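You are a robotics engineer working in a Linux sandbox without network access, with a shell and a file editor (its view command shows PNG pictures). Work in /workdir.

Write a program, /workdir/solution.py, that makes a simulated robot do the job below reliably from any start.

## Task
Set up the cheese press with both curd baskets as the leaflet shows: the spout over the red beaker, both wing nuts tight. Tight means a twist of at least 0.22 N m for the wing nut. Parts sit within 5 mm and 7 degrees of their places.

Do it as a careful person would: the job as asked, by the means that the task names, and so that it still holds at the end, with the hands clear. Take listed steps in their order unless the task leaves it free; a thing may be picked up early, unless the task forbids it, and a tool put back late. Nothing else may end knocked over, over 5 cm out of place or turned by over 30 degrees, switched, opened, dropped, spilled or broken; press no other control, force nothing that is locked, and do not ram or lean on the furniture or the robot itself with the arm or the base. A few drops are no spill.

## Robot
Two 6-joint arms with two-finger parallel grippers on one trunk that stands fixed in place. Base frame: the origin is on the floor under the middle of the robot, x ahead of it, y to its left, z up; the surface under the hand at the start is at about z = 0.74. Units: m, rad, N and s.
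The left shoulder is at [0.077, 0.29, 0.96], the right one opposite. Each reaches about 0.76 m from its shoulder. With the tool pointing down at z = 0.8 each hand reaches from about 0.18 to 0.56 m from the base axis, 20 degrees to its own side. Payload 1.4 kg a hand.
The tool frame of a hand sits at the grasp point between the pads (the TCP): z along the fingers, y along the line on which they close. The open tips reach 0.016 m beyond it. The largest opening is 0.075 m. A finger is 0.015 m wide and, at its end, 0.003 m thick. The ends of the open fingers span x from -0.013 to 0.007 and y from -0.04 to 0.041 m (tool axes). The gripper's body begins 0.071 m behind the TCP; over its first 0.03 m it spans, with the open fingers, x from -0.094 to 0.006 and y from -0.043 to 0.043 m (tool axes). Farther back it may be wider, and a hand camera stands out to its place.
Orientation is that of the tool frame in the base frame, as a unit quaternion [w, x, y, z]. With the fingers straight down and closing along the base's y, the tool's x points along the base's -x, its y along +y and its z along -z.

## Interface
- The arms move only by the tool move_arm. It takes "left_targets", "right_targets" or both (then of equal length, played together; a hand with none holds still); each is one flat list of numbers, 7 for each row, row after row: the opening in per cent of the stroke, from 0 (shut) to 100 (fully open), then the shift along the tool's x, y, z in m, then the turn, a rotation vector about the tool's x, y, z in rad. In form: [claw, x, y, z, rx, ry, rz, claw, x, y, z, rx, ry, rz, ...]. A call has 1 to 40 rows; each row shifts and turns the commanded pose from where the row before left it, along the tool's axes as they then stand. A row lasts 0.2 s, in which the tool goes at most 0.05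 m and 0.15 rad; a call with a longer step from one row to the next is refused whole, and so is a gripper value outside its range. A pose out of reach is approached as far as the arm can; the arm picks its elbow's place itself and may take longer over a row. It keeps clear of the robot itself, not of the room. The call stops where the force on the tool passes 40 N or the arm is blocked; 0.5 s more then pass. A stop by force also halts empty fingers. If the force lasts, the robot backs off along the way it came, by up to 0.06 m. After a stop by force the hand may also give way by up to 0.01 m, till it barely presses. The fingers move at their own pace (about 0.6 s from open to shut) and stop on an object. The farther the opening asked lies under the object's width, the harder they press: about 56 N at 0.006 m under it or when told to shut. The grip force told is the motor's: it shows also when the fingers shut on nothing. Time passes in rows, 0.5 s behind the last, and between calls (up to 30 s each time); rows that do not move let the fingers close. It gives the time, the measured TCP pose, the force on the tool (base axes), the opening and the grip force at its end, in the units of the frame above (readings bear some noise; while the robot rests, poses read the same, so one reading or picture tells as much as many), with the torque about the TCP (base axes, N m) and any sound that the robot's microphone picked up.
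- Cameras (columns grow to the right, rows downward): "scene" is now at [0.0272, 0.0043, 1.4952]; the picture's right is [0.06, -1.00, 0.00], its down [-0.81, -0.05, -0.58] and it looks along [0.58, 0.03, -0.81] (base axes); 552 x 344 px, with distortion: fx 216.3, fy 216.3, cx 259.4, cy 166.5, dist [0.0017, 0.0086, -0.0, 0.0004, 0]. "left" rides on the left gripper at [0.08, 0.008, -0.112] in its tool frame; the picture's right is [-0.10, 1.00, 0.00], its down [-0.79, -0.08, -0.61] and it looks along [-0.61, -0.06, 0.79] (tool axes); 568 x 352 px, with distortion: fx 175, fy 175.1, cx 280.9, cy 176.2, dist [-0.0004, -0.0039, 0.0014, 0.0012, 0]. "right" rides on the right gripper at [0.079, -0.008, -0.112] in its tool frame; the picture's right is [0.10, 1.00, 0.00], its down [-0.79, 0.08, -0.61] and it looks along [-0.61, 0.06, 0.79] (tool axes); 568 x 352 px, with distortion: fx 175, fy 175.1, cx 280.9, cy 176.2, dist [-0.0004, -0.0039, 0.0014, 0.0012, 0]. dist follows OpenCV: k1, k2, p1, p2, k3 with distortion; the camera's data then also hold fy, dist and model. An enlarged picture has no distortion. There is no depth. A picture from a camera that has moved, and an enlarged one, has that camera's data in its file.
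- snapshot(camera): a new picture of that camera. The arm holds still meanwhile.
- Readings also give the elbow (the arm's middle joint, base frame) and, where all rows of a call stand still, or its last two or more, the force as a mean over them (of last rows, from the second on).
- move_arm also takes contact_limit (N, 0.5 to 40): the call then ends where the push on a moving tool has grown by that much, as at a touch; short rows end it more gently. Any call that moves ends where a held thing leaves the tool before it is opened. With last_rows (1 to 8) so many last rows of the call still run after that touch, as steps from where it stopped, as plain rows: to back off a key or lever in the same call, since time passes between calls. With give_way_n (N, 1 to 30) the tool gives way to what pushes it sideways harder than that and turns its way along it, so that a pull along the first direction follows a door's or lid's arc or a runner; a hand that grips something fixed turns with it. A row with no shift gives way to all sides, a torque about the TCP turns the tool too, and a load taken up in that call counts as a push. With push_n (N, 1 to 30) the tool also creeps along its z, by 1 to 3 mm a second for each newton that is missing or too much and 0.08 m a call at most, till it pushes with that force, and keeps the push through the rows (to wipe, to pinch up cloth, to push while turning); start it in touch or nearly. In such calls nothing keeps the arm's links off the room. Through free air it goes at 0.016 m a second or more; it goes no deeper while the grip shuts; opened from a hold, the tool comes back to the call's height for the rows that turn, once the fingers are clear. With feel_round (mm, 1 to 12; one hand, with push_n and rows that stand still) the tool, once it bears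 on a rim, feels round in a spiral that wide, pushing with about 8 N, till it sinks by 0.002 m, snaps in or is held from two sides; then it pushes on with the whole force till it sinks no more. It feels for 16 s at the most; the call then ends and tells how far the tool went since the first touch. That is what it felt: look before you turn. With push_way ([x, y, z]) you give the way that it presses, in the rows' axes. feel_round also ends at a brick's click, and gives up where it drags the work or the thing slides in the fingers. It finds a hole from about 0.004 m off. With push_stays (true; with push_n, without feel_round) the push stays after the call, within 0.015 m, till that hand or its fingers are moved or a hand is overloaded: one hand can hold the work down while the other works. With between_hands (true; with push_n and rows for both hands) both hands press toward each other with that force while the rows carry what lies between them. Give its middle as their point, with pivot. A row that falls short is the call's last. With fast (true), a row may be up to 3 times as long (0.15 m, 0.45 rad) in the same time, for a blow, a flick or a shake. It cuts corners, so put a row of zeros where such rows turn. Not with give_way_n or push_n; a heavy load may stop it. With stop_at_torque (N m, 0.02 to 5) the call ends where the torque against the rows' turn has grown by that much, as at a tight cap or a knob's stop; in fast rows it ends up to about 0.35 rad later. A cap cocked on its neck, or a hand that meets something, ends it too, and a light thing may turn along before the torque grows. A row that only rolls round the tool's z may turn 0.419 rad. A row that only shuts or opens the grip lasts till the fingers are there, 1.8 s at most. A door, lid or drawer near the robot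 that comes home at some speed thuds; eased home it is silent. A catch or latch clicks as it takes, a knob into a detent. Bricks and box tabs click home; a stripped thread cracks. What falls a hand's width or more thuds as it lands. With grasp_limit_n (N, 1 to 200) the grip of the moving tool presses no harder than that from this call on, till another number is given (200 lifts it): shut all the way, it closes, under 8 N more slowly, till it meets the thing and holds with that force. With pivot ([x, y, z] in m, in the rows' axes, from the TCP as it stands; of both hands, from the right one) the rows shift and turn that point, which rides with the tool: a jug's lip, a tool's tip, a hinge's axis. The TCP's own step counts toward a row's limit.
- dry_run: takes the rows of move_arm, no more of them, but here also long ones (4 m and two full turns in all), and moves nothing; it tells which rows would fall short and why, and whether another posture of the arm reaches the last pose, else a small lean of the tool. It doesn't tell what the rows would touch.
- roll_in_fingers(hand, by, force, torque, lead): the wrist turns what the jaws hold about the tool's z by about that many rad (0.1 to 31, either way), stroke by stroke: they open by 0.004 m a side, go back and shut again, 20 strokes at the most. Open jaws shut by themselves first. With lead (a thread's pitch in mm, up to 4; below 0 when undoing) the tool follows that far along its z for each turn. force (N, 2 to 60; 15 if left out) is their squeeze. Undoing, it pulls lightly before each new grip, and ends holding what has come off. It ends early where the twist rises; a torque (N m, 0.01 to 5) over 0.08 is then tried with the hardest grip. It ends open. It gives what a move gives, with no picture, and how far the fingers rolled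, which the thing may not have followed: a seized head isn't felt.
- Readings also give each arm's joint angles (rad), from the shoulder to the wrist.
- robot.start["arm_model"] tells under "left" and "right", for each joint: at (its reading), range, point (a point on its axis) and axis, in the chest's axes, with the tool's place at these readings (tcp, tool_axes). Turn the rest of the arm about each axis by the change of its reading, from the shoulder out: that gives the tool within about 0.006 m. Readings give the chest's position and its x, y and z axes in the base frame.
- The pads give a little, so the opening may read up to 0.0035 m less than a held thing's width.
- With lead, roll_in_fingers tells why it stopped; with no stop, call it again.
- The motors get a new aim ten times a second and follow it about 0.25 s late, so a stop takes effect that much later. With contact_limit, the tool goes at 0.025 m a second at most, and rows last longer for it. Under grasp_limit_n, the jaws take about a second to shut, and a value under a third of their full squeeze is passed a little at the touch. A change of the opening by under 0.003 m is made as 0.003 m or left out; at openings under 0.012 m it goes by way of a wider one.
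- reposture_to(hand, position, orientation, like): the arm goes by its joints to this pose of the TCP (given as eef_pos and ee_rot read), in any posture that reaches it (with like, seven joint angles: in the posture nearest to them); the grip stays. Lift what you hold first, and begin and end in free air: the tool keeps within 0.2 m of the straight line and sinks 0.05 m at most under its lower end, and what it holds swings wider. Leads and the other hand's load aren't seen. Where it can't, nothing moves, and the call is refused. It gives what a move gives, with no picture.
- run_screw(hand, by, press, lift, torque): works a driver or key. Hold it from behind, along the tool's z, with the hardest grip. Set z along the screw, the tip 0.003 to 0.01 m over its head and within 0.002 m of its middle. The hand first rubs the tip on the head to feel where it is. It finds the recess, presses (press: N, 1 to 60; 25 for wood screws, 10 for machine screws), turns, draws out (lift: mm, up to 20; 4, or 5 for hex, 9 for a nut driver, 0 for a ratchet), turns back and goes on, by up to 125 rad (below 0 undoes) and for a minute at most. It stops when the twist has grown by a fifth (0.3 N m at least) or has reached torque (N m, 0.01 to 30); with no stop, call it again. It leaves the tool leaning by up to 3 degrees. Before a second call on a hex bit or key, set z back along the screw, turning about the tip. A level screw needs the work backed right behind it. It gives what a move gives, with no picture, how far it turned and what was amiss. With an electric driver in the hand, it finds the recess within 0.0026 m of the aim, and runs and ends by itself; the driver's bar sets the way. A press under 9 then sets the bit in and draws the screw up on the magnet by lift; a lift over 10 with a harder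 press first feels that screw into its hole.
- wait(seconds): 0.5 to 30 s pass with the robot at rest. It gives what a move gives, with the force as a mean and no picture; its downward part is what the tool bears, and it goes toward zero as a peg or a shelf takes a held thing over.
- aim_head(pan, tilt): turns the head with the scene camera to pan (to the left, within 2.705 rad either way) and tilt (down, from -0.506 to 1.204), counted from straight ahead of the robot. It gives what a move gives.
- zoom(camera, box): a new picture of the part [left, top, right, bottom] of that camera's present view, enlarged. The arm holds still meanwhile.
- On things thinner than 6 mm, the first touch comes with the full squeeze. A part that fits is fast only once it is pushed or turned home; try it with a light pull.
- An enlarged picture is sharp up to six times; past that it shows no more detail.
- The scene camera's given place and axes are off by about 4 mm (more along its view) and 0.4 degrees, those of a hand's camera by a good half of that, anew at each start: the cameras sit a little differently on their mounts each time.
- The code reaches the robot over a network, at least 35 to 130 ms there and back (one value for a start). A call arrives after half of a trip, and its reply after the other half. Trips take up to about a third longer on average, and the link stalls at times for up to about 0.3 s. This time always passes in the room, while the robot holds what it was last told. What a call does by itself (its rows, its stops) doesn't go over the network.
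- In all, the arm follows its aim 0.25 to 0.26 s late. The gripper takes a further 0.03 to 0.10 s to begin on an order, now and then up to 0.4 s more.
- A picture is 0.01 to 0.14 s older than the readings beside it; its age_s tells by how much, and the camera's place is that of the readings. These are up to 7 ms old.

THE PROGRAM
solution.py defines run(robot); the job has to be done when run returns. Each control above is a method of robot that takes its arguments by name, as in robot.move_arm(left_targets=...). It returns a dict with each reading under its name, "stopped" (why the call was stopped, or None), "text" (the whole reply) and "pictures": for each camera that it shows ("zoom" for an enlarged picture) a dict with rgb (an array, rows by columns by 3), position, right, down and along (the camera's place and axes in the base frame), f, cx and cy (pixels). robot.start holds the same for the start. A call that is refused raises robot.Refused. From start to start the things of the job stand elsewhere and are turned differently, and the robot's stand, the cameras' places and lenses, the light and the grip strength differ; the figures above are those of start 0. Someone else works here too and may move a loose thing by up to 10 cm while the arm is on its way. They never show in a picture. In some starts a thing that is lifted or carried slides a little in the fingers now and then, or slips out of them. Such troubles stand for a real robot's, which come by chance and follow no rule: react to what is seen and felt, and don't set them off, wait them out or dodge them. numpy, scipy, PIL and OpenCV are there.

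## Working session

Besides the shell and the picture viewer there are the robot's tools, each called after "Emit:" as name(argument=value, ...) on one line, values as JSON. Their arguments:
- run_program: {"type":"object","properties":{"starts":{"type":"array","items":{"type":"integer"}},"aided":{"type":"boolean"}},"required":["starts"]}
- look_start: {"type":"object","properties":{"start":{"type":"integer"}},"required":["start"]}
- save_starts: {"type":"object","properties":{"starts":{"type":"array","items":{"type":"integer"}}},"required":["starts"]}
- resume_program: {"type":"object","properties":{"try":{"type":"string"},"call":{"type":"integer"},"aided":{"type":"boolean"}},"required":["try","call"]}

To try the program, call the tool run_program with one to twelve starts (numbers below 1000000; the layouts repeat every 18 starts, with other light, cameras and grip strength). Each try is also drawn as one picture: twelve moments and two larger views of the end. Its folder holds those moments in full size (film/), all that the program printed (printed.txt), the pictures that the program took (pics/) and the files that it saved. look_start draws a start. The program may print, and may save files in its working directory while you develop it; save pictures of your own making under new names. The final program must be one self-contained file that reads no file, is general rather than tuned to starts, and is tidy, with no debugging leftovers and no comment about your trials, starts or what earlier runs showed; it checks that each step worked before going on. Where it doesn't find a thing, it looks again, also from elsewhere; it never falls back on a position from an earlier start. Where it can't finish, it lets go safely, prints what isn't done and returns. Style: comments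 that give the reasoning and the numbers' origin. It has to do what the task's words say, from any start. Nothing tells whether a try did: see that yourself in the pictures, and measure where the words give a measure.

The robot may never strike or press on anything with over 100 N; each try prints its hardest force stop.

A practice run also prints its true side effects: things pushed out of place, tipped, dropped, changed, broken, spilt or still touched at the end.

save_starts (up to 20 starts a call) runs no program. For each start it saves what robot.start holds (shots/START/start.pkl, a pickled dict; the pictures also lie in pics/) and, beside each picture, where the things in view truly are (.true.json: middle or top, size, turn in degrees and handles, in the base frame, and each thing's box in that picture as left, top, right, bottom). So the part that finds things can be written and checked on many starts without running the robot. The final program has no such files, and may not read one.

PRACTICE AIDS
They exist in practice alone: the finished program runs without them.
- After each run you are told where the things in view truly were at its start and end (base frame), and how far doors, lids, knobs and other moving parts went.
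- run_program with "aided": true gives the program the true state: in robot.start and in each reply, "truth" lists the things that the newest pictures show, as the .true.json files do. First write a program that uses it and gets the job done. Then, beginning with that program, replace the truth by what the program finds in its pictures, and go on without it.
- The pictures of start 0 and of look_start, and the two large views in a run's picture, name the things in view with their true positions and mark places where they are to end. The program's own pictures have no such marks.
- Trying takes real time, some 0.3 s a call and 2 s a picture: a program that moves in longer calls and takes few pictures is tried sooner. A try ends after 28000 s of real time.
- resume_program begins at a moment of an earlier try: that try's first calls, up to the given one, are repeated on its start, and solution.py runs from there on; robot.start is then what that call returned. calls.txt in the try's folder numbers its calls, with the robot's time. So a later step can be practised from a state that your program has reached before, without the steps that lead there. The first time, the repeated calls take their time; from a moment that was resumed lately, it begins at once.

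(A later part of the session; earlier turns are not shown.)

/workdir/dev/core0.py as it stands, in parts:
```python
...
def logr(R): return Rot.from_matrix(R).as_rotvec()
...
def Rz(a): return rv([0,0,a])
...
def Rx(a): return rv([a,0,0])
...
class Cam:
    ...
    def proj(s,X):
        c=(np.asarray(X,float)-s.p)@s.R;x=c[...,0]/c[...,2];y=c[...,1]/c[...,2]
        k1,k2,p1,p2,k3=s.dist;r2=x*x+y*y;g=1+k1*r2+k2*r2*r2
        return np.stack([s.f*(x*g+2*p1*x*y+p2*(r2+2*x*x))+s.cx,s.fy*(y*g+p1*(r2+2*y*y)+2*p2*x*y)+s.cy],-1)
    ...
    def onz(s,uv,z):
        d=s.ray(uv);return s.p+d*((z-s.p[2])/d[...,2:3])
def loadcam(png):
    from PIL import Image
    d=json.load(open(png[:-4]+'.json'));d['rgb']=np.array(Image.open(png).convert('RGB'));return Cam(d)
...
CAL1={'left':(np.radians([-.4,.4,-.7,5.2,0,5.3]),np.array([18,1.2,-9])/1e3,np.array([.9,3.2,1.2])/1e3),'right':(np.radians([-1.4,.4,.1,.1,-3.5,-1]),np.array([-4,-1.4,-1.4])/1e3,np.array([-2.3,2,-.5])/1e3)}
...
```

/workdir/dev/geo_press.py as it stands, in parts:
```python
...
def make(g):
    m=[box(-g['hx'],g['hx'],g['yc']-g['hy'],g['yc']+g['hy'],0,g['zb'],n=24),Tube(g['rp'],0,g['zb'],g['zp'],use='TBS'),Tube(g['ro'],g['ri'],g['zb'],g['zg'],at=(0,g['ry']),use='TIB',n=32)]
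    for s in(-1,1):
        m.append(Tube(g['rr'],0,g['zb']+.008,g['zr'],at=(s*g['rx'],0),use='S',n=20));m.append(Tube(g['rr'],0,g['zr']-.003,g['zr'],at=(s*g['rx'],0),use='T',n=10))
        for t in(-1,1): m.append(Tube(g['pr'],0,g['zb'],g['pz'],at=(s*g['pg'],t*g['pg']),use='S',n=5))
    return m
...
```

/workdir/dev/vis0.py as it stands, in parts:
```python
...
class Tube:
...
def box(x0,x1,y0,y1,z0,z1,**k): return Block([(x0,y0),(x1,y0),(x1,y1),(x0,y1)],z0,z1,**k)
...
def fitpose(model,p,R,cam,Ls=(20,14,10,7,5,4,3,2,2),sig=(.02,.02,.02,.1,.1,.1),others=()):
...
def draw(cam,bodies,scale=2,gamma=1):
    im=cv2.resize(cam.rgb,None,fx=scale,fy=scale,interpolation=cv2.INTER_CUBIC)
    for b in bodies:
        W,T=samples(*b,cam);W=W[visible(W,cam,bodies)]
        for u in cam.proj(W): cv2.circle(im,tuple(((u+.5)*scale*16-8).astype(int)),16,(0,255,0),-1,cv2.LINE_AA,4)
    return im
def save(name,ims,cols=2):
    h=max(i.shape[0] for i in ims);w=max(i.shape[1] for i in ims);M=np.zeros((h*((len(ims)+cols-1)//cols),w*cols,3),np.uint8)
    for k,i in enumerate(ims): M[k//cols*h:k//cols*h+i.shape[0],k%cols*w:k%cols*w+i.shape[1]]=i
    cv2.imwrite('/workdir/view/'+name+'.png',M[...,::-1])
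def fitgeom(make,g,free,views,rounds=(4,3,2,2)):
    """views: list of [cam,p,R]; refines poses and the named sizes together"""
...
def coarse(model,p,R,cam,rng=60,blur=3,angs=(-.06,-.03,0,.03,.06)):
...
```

View /workdir/view/a.png

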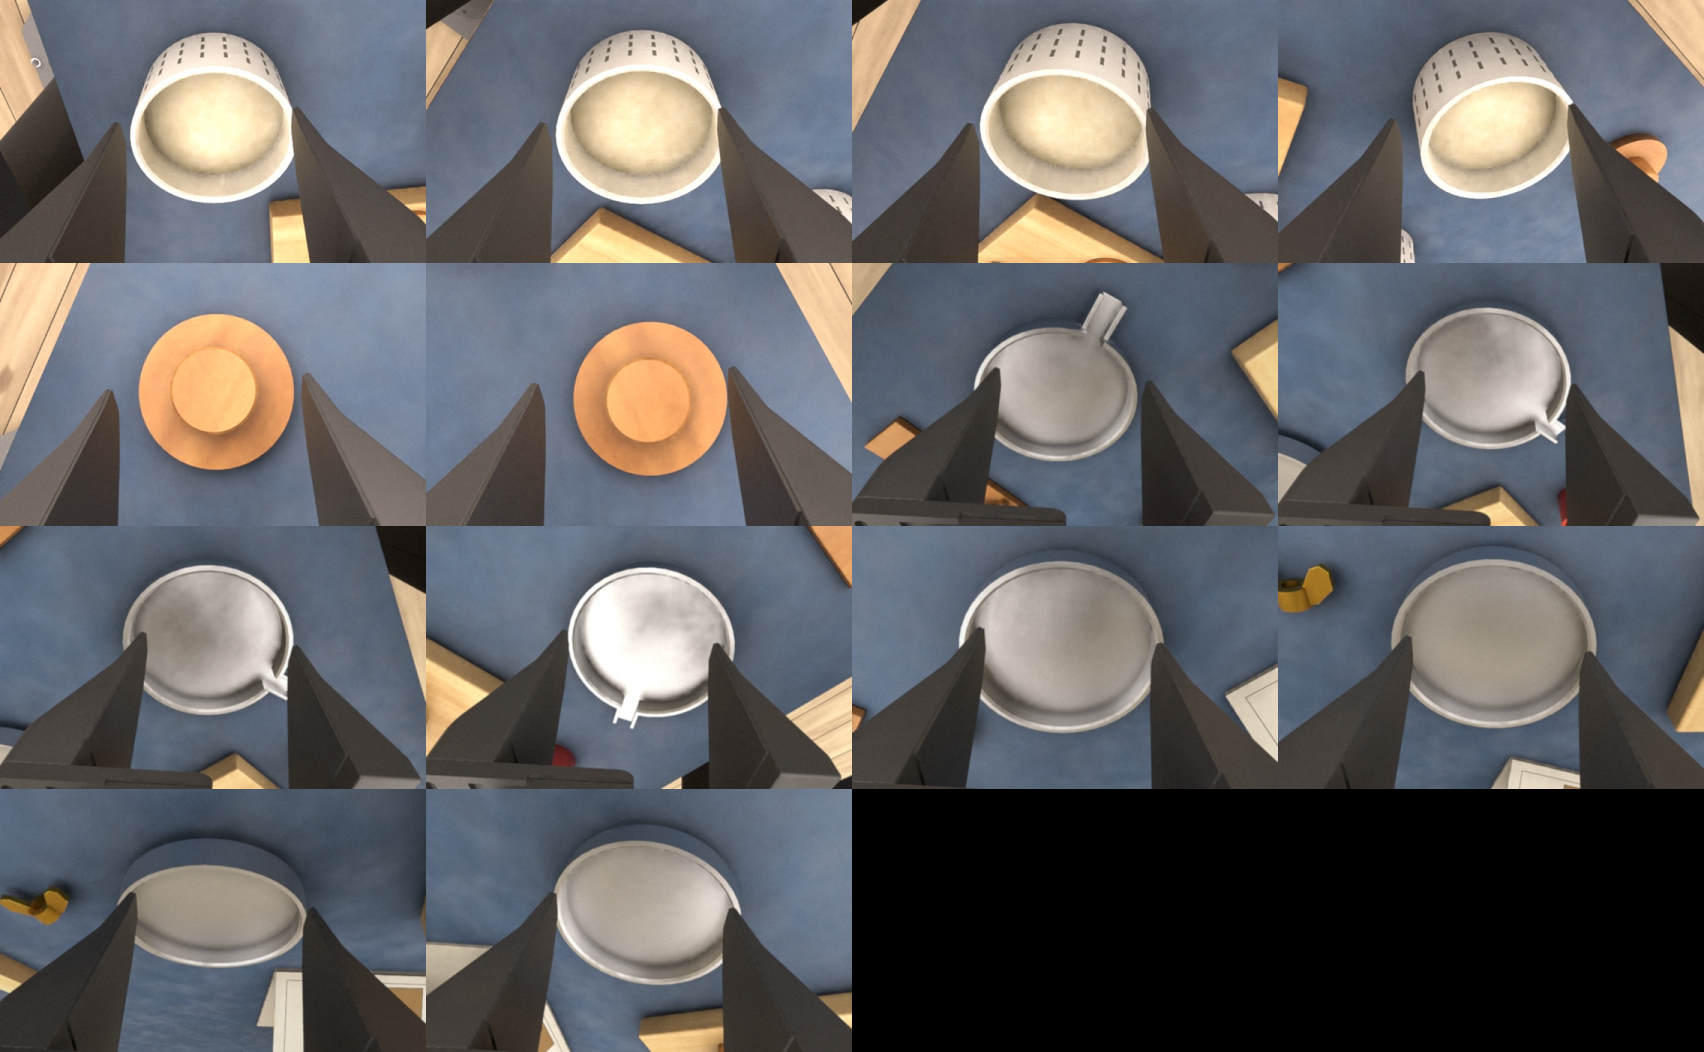

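View /workdir/view/b.png

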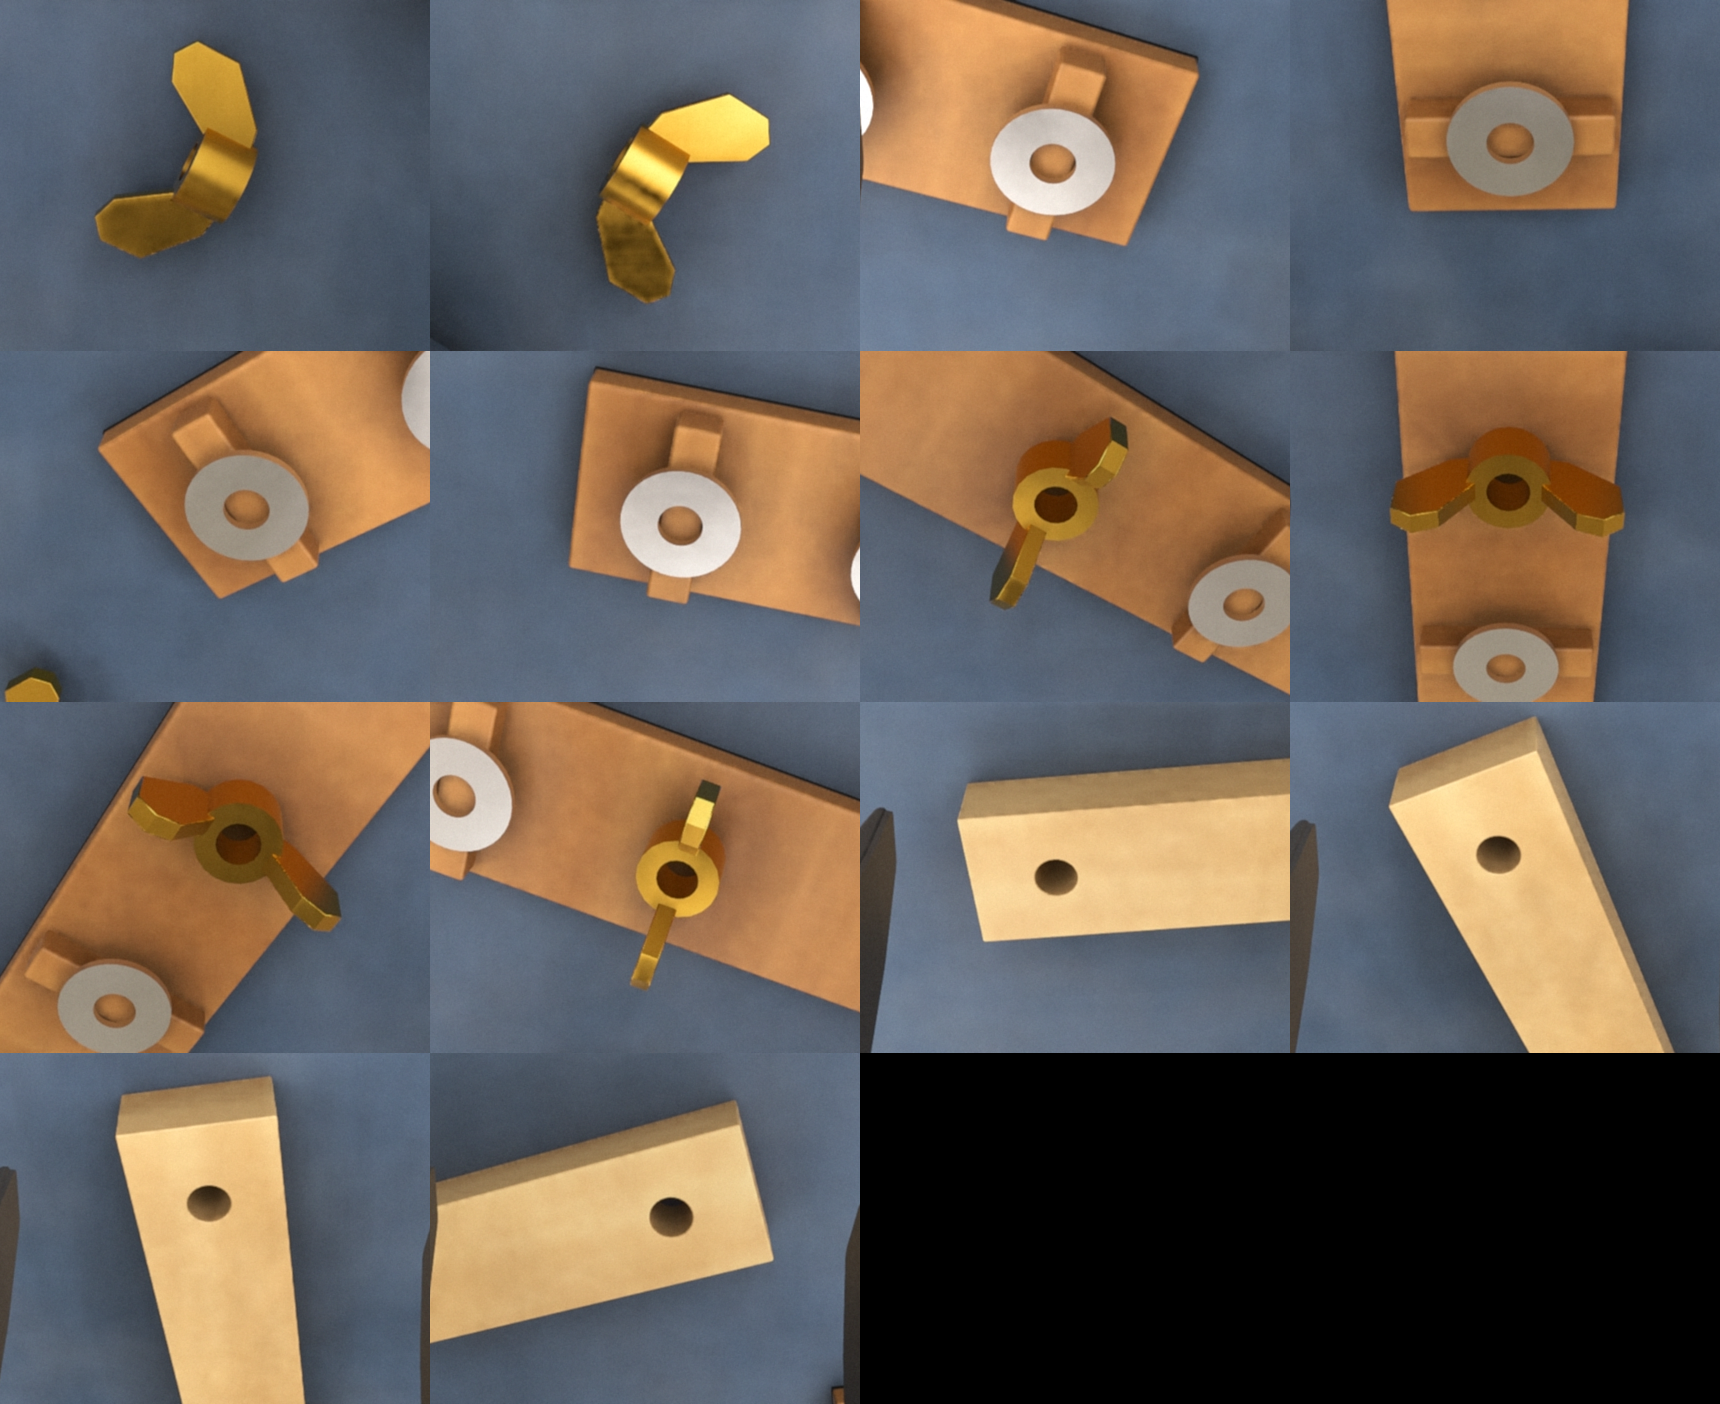

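```bash
cd /workdir/dev; rm -f ../view/*; cat > geo_parts.py <<'E'
from vis0 import *
s,log=pickle.load(open('/workdir/runs/008_start1/log.pkl','rb'))
def run(name,make,g,free,p,R,rounds=(5,4,3,3,2,2),Ls=(12,10,8,6,5,4,3),sig=(.004,.004,.004,.01,.01,.03)):
    views=[]
    for n,h,cam in log:
        if n in name:
            p0,R0=(p[n],R[n]) if isinstance(p,dict) else (np.array(p),R)
            p1,R1=coarse(make(g),p0,R0,cam,rng=30,blur=2,angs=(0,));p1,R1,q=fitpose(make(g),p1,R1,cam,Ls=Ls,sig=sig);views.append([cam,p1,R1])
            print(n,((p1-p0)*1000).round(1),np.degrees(logr(R1@R0.T)).round(1),round(q,2))
    import io,contextlib
    f=io.StringIO()
    with contextlib.redirect_stdout(f): g=fitgeom(make,g,free,views,rounds)
    print(f.getvalue().splitlines()[-1])
    return [draw(v[0],[(make(g),v[1],v[2])],1) for v in views]
if __name__=='__main__':
    ims=[]
    ims+=run(['basket'],lambda g:[Tube(g['ro'],g['ri'],0,g['h'],use='TIBS',n=72),Tube(g['ri'],0,0,g['c'],use='T')],dict(ro=.048,ri=.044,h=.052,c=.034),['ri','c'],[.287,.241,.74],np.eye(3))[1:3]
    ims+=run(['tray'],lambda g:[Tube(g['ro'],g['ri'],0,g['h'],use='TIB',n=72),Tube(g['ri'],0,0,g['c'],use='T'),box(-g['w'],g['w'],-g['l'],-.054,0,g['sh'],n=8)],dict(ro=.055,ri=.052,h=.018,c=.003,w=.0105,l=.076,sh=.01),['ri','c','w','l','sh'],np.array([.298,-.145,.74])+Rz(np.radians(-156))@[0,.0105,0],Rz(np.radians(-156)))[:2]
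    ims+=run(['plate'],lambda g:[Tube(g['ro'],g['ri'],g['b'],g['h'],use='TIB',n=72),Tube(g['ri'],0,g['b'],g['c'],use='T')],dict(ro=.055,ri=.052,h=.025,b=.007,c=.01),['ri','c','b'],[.519,-.15,.74],np.eye(3))[1:3]
    ims+=run(['follower'],lambda g:[Tube(g['ro'],0,0,g['t'],use='TB',n=72),Tube(g['rk'],0,g['t'],g['h'],use='TBS')],dict(ro=.0425,t=.01,rk=.02,h=.032),['rk'],[.28,.418,.74],np.eye(3))[:1]
    ims+=run(['washer'],lambda g:[Tube(g['ro'],g['ri'],.016,.018,use='TI',n=48),box(-g['rl'],g['rl'],-g['rw'],g['rw'],g['t'],.016),box(-.022,.022,-.167,g['e'],0,g['t'],n=30)],dict(ro=.012,ri=.0045,rl=.02,rw=.004,t=.008,e=.0235),['ri','rl','rw','t','e'],[.407,-.293,.74],Rz(np.radians(-93)))[:1]
    ims+=run(['barend','bar'],lambda g:[box(-.108,.108,-.017,.017,0,.018,n=60),Tube(g['r'],0,0,.018,at=(g['x'],0),use='T',n=24),Tube(g['r'],0,0,.018,at=(-g['x'],0),use='T',n=24)],dict(r=.0047,x=.088),['r','x'],[.548,-.377,.74],Rz(np.radians(-176)))[4:5]
    save('a',ims,3)
    out=[]
    for n,h,cam in log:
        if n=='nutL':
            R=Rz(np.radians(-90))@Rx(np.pi/2);u,v=np.meshgrid(np.arange(-30,30,1/14.),np.arange(20,-20,-1/14.))
            W=np.array([.492,-.257,.7485])+np.stack([u,0*u+2,v],-1)/1000@R.T
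            g=cam.proj(W).astype(np.float32);im=cv2.remap(cam.rgb,g[...,0],g[...,1],cv2.INTER_CUBIC)
            im[::70]=255;im[:,::70]=255;out.append(im)
    save('b',out)
E
python3 geo_parts.py
```

```text
basket [-1.2  1.5 -3.2] [-0.1  0.3 -0.1] 0.62
basket [-1.   1.3 -3.5] [0.  0.1 0. ] 0.56
basket [-0.9  2.1 -3.8] [0.  0.1 0. ] 0.51
basket [-1.7  1.6 -3.6] [0.6 0.2 0.4] 0.53
2 0.641 {'ri': 44.48, 'c': 31.61}
tray [-5.1  2.  -4.4] [ 1.5  1.5 -1.3] 0.49
tray [-5.8  1.5 -3.2] [-0.2  0.7  0.9] 0.58
tray [-4.  -1.8 -3.2] [-1.   1.4  1. ] 0.3
tray [-4.   0.2 -3.1] [-0.3  0.2  1.2] 0.67
2 0.562 {'ri': 52.24, 'c': 1.8, 'w': 11.08, 'l': 76.09, 'sh': 11.47}
plate [-3.5  0.  -3.5] [ 0.1  0.6 -0.6] 0.54
plate [-4.6  0.7 -5.4] [-0.1  1.8  0.2] 0.54
plate [-2.9 -0.2 -5.4] [ 0.1  1.5 -0.4] 0.43
plate [-3.7 -1.2 -4. ] [-0.6  0.3  0.7] 0.51
2 0.641 {'ri': 52.34, 'c': 9.75, 'b': 8.76}
follower [-0.9  2.5 -1.3] [ 1.   0.3 -0. ] 0.76
follower [-2.5  4.4 -1.2] [1.  1.  0.1] 0.76
2 0.96 {'rk': 20.34}
washer [-6.1 -0.5 -5. ] [ 0.6  2.5 -0.7] 0.69
washer [-6.4  0.6 -4.5] [-0.2  2.6  0.3] 0.69
washer [-6.6  0.6 -4.1] [-0.5  2.6  0.3] 0.7
washer [-6.6 -0.2 -4.9] [-1.1  2.1  0.9] 0.68
2 0.814 {'ri': 4.48, 'rl': 20.02, 'rw': 4.38, 't': 7.41, 'e': 22.83}
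bar [-5.8 -1.2 -4.7] [-0.3  1.1 -0.1] 0.94
bar [-6.2 -2.8 -5.4] [ 0.1  0.8 -0. ] 0.99
bar [-4.3 -0.3 -6.7] [-0.4  0.6 -0.1] 0.9
bar [-6.5 -0.6 -7.3] [-0.3  1.5  1. ] 0.73
barend [-5.8 -0.7 -7.2] [-0.3  0.6  0.3] 0.89
barend [-5.4  0.8 -6.1] [-0.1  0.4  0.4] 0.91
barend [ 3.6 -0.3 -4.6] [ 0.4 -0.1  0.2] 0.59
barend [-6.3 -1.3 -5.2] [-0.4 -0.3 -0.2] 0.85
2 0.845 {'r': 4.7, 'x': 87.87}
```

View /workdir/view/a.png

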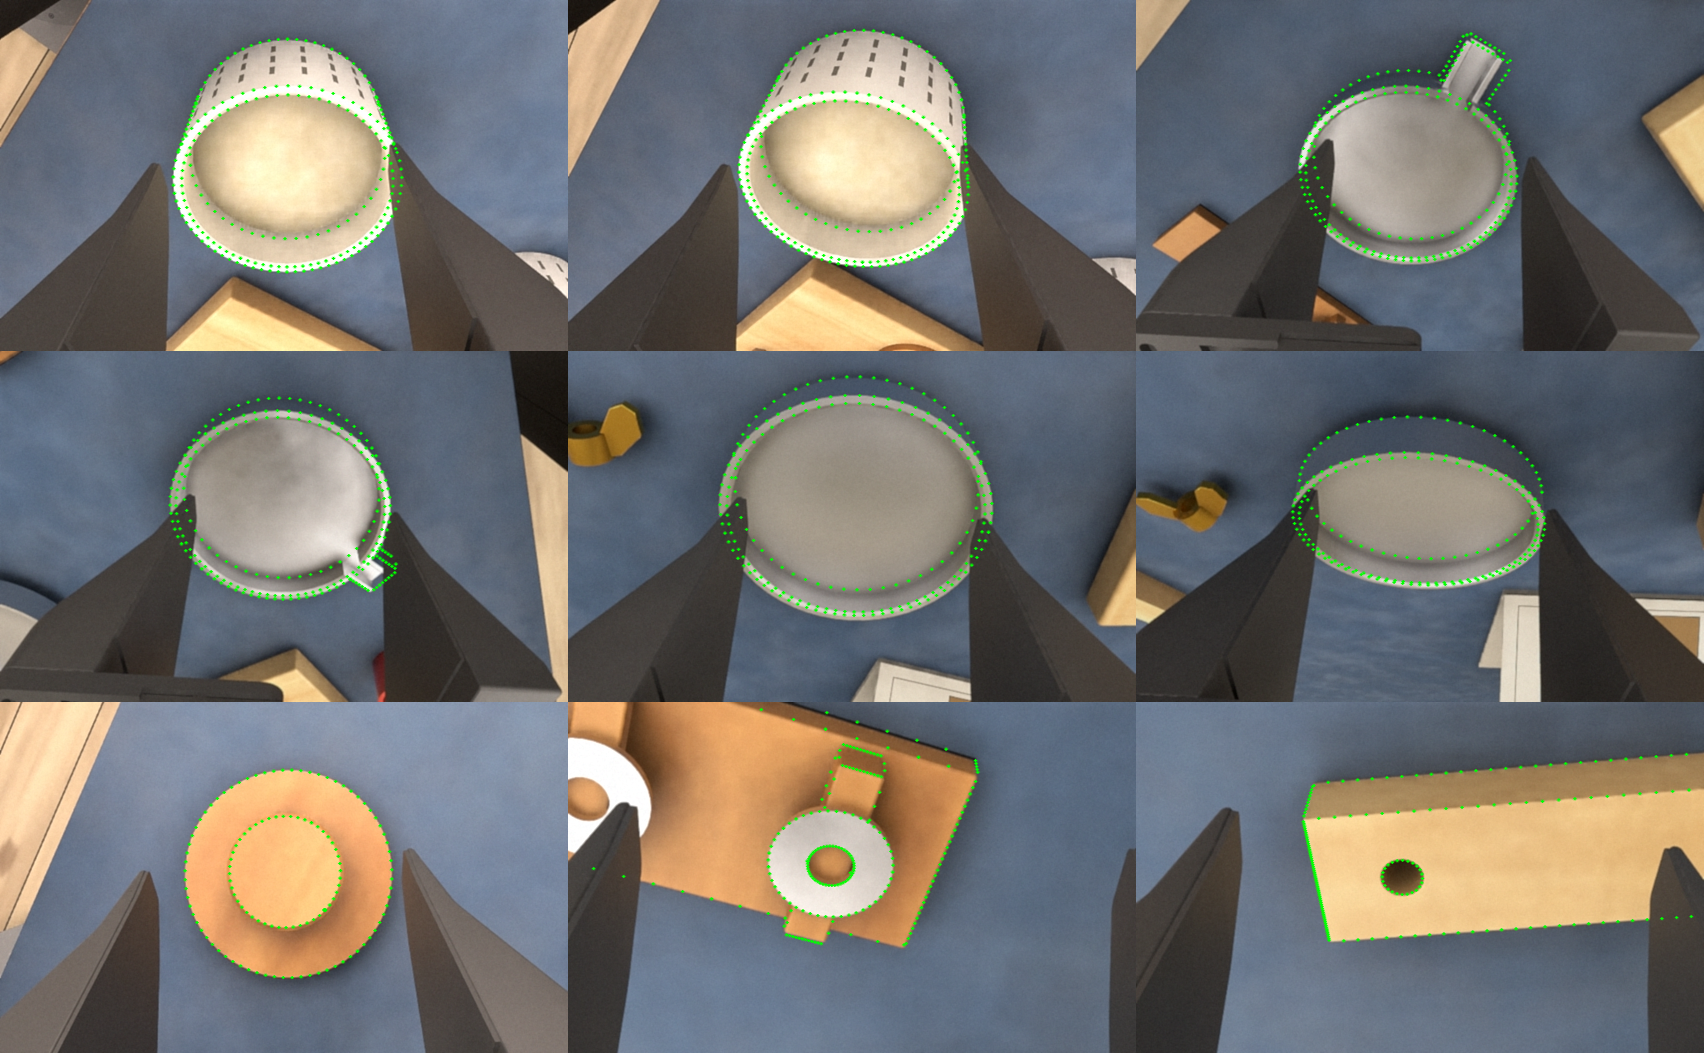

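View /workdir/view/b.png

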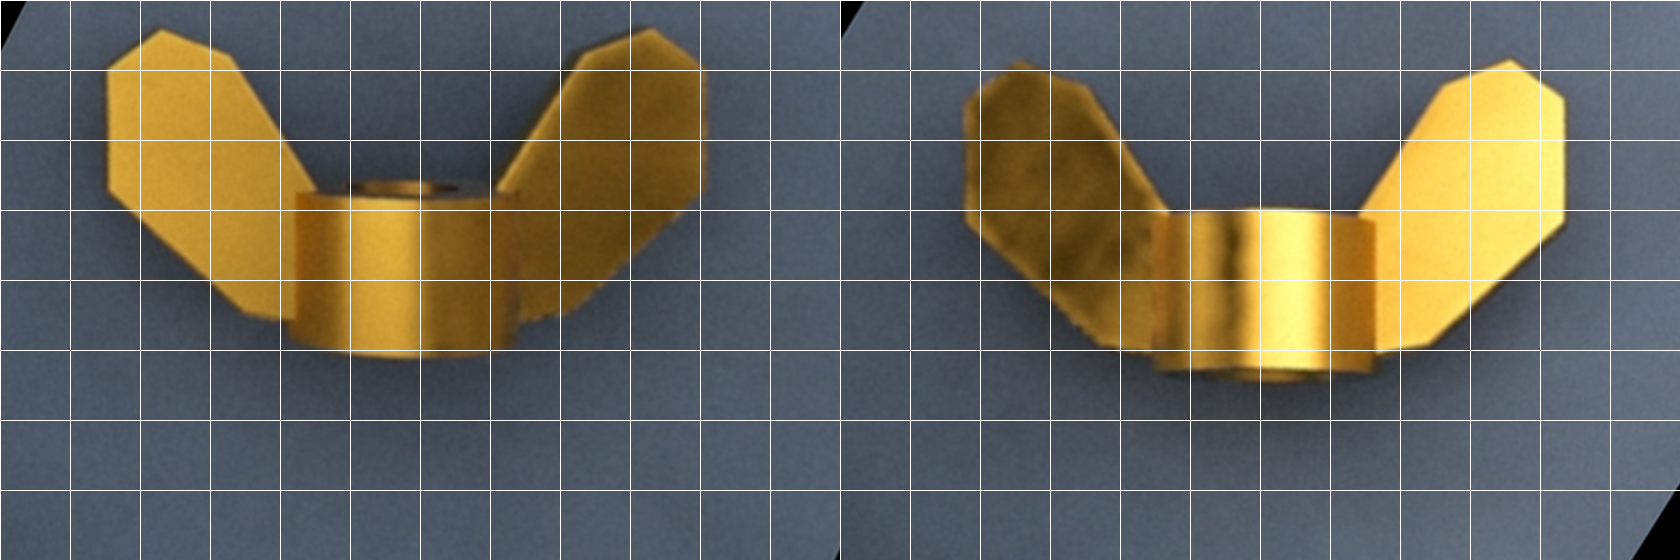

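```bash
cd /workdir
cd dev; rm -f ../view/*; python3 - <<'E'
from vis0 import *
log=pickle.load(open('/workdir/runs/006_start1/log.pkl','rb'))
st=pickle.load(open('/workdir/shots/1/start.pkl','rb'))
c0=Cam(st['pictures']['right']);m=st['arm_model']['right'];R0=np.array(m['tool_axes']).T;p0=np.array(st['right_eef_pos'])
out=[]
for i,w in [(11,.0748),(15,.0229),(17,0)]:
    c=Cam(log[i]['pictures']['zoom']);c.p=R0.T@(c0.p-p0)+CAL1['right'][2];c.R=R0.T@c0.R
    u,v=np.meshgrid(np.arange(-10,35,1/8.),np.arange(20,-70,-1/8.))
    W=np.stack([0*u+7,u+w*500,v],-1)/1000;g=c.proj(W).astype(np.float32);im=cv2.remap((255*(c.rgb/255)**.6).astype(np.uint8),g[...,0],g[...,1],cv2.INTER_CUBIC)
    im[::80]=(255,0,0);im[:,::80]=(255,0,0);out.append(im)
print(c.p,c.R)
# rod tip
start,lg=pickle.load(open('/workdir/runs/007_start1/log.pkl','rb'))
im=lg[3][2]['pictures']['zoom']['rgb'];out.append(cv2.resize(im[25:85,295:330],None,fx=12,fy=12,interpolation=cv2.INTER_CUBIC))
save('a',out,4)
# shoulder plate edge and leaflet corners
c=Cam(st['pictures']['scene'])
for z in [.88,.893,.92]: print(z,c.onz(np.array([[160,160],[434,288],[114,219]]),z).round(3))
c=Cam(pickle.load(open('/workdir/shots/13/start.pkl','rb'))['pictures']['scene'])
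c=loadcam('/workdir/runs/004_start1/pics/002_zoom.png');a=c.onz(np.array([[78,244],[395,341]]),.74);print(a,np.linalg.norm(a[0]-a[1]));print(c.onz(np.array([[114,14],[460,88]]),1.005),c.onz(np.array([427,232]),.74))
E
```

```text
[ 0.07682975 -0.00530863 -0.11245658] [[ 9.81711524e-02 -7.87171083e-01 -6.08876515e-01]
 [ 9.95152744e-01  7.77722778e-02  5.98958125e-02]
 [ 2.03607500e-04 -6.11776420e-01  7.91004798e-01]]
0.88 [[ 0.135  0.395  0.88 ]
 [ 0.078 -0.415  0.88 ]
 [-0.064  0.422  0.88 ]]
0.893 [[ 0.132  0.387  0.893]
 [ 0.076 -0.405  0.893]
 [-0.063  0.413  0.893]]
0.92 [[ 0.127  0.37   0.92 ]
 [ 0.073 -0.386  0.92 ]
 [-0.06   0.395  0.92 ]]
[[ 0.75443684  0.27692271  0.74      ]
 [ 0.63717433 -0.13020166  0.74      ]] 0.42367528531607546
[[ 0.89134421  0.2314543   1.005     ]
 [ 0.77676478 -0.1691234   1.005     ]] [ 0.82314421 -0.18195993  0.74      ]
```

View /workdir/view/a.png

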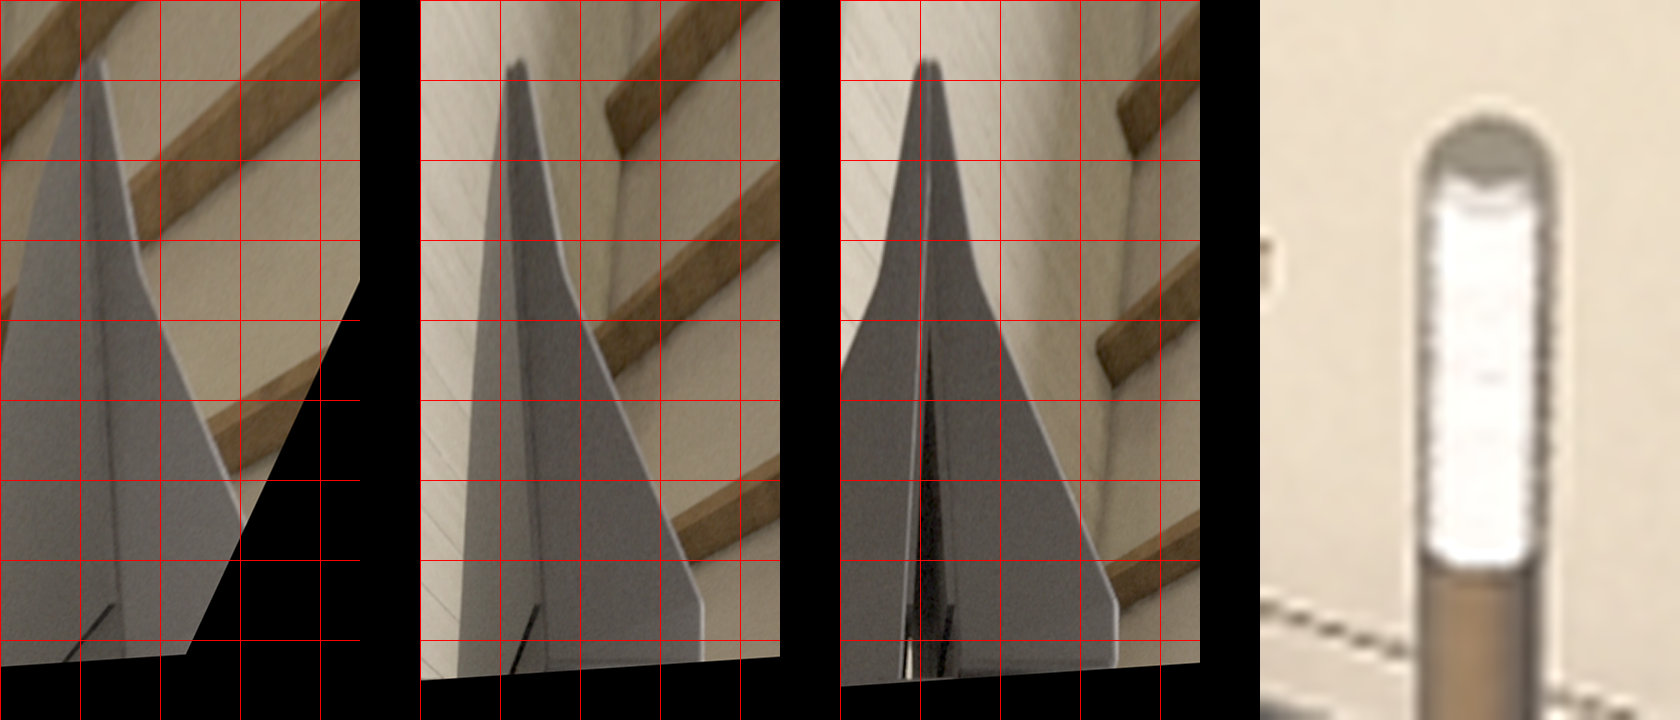

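```bash
cd /workdir; ls; ls dev runs tools src; cat solution.py
```

```text
dev
pics
runs
shots
solution.py
src
start0
tools
view
dev:
__pycache__
core0.py
geo_parts.py
geo_press.py
kin0.py
press_fit.pkl
t.py
t2.py
t3.py
vis0.py

runs:
002_start1
003_start1
004_start1
005_start1
006_start1
007_start1
007_start5
008_start1

src:

tools:
mont.py
import sys;sys.path.insert(0,'/workdir/dev')
from core0 import *
HAND=np.array([[0,0,.016],[0,.04,.016],[0,-.04,.016],[.112,0,-.126],[.095,0,-.105],[-.094,.065,-.06],[-.094,-.065,-.06],[0,.065,-.06],[0,-.065,-.06],[-.044,0,-.24],[-.14,0,-.17],[.05,0,-.13]])
def run(robot):
    arms={h:Arm(robot,h) for h in ['left','right']}
    log=[];rng=np.random.default_rng(0)
    jobs={'left':[('basket',[.287,.241,.775],.03,110),('follower',[.28,.418,.756],.02,100),('beaker',[.286,.012,.756],.02,60)],
      'right':[('tray',[.298,-.145,.75],.035,130),('plate',[.519,-.15,.755],.03,110),('nutL',[.492,-.257,.748],.008,52),('washer',[.407,-.293,.757],.008,52),('nutU',[.312,-.288,.759],.008,52),('bar',[.548,-.377,.749],.07,170),('barend',[.46,-.383,.755],.008,60)]}
    for h,A in arms.items():
        home=A.pose();sg=1 if h=='left' else -1
        for name,X,d,hw in jobs[h]:
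            X=np.array(X);az=np.arctan2(*(X-base(h))[1::-1]);n=0
            for k in range(3000):
                want=[(-1.4,0),(0,0),(0,.7),(1.4,.3)][n]
                R=Rz(az)@rv([*rng.normal(0,min(.3,k*.002),2),0])@tool(want[0]+rng.normal(0,.2+k*.001),want[1]*rng.uniform(.8,1.2))
                p=X-R@(np.array([-.08,0,.112])/.138*(d+.025+rng.uniform(0,.02))+[.005,0,0]);W=p+HAND@R.T
                if W[:,2].min()<(.80 if h=='left' else .777) or (W[:,0]<.17).any(): continue
                if min(np.linalg.norm(W[:,:2]-r,axis=1).min() for r in ([.365,.028],[.541,.044]))<.06: continue
                t=toread(h,p,R);up=toread(h,p+[0,0,.1],R)
                if t is None or up is None: continue
                top=[.5*(A.cp[0]+p[0])*.85,.5*(A.cp[1]+p[1])*.7+sg*.09,1.03]
                if name=='beaker' or A.cp[1]*sg<.1:
                    A.line(A.cp+[0,0,.05]);A.joint([.3,sg*.3,1.05],tool(0,.4))
                    if name=='beaker': A.joint(*toread(h,[.25,.1,1.02],tool(-.8,.4)))
                A.joint(*up);A.joint(*t);A.setgrip(100,1)
                r=robot.snapshot(camera=h);c=truecam(h,A.last,r['pictures'][h])
                log.append((name,h,truecam(h,A.last,zoom_at(robot,h,c,X,hw)['pictures']['zoom'])))
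                A.joint(*up);n+=1
                if n==(4 if name!='beaker' else 2): break
        if h=='left': A.joint(*toread(h,[.25,.1,1.02],tool(-.8,.4)))
        A.joint([.3,sg*.35,1.08],tool(0,.6));A.joint(*home)
    pickle.dump((robot.start,log),open('log.pkl','wb'))
```

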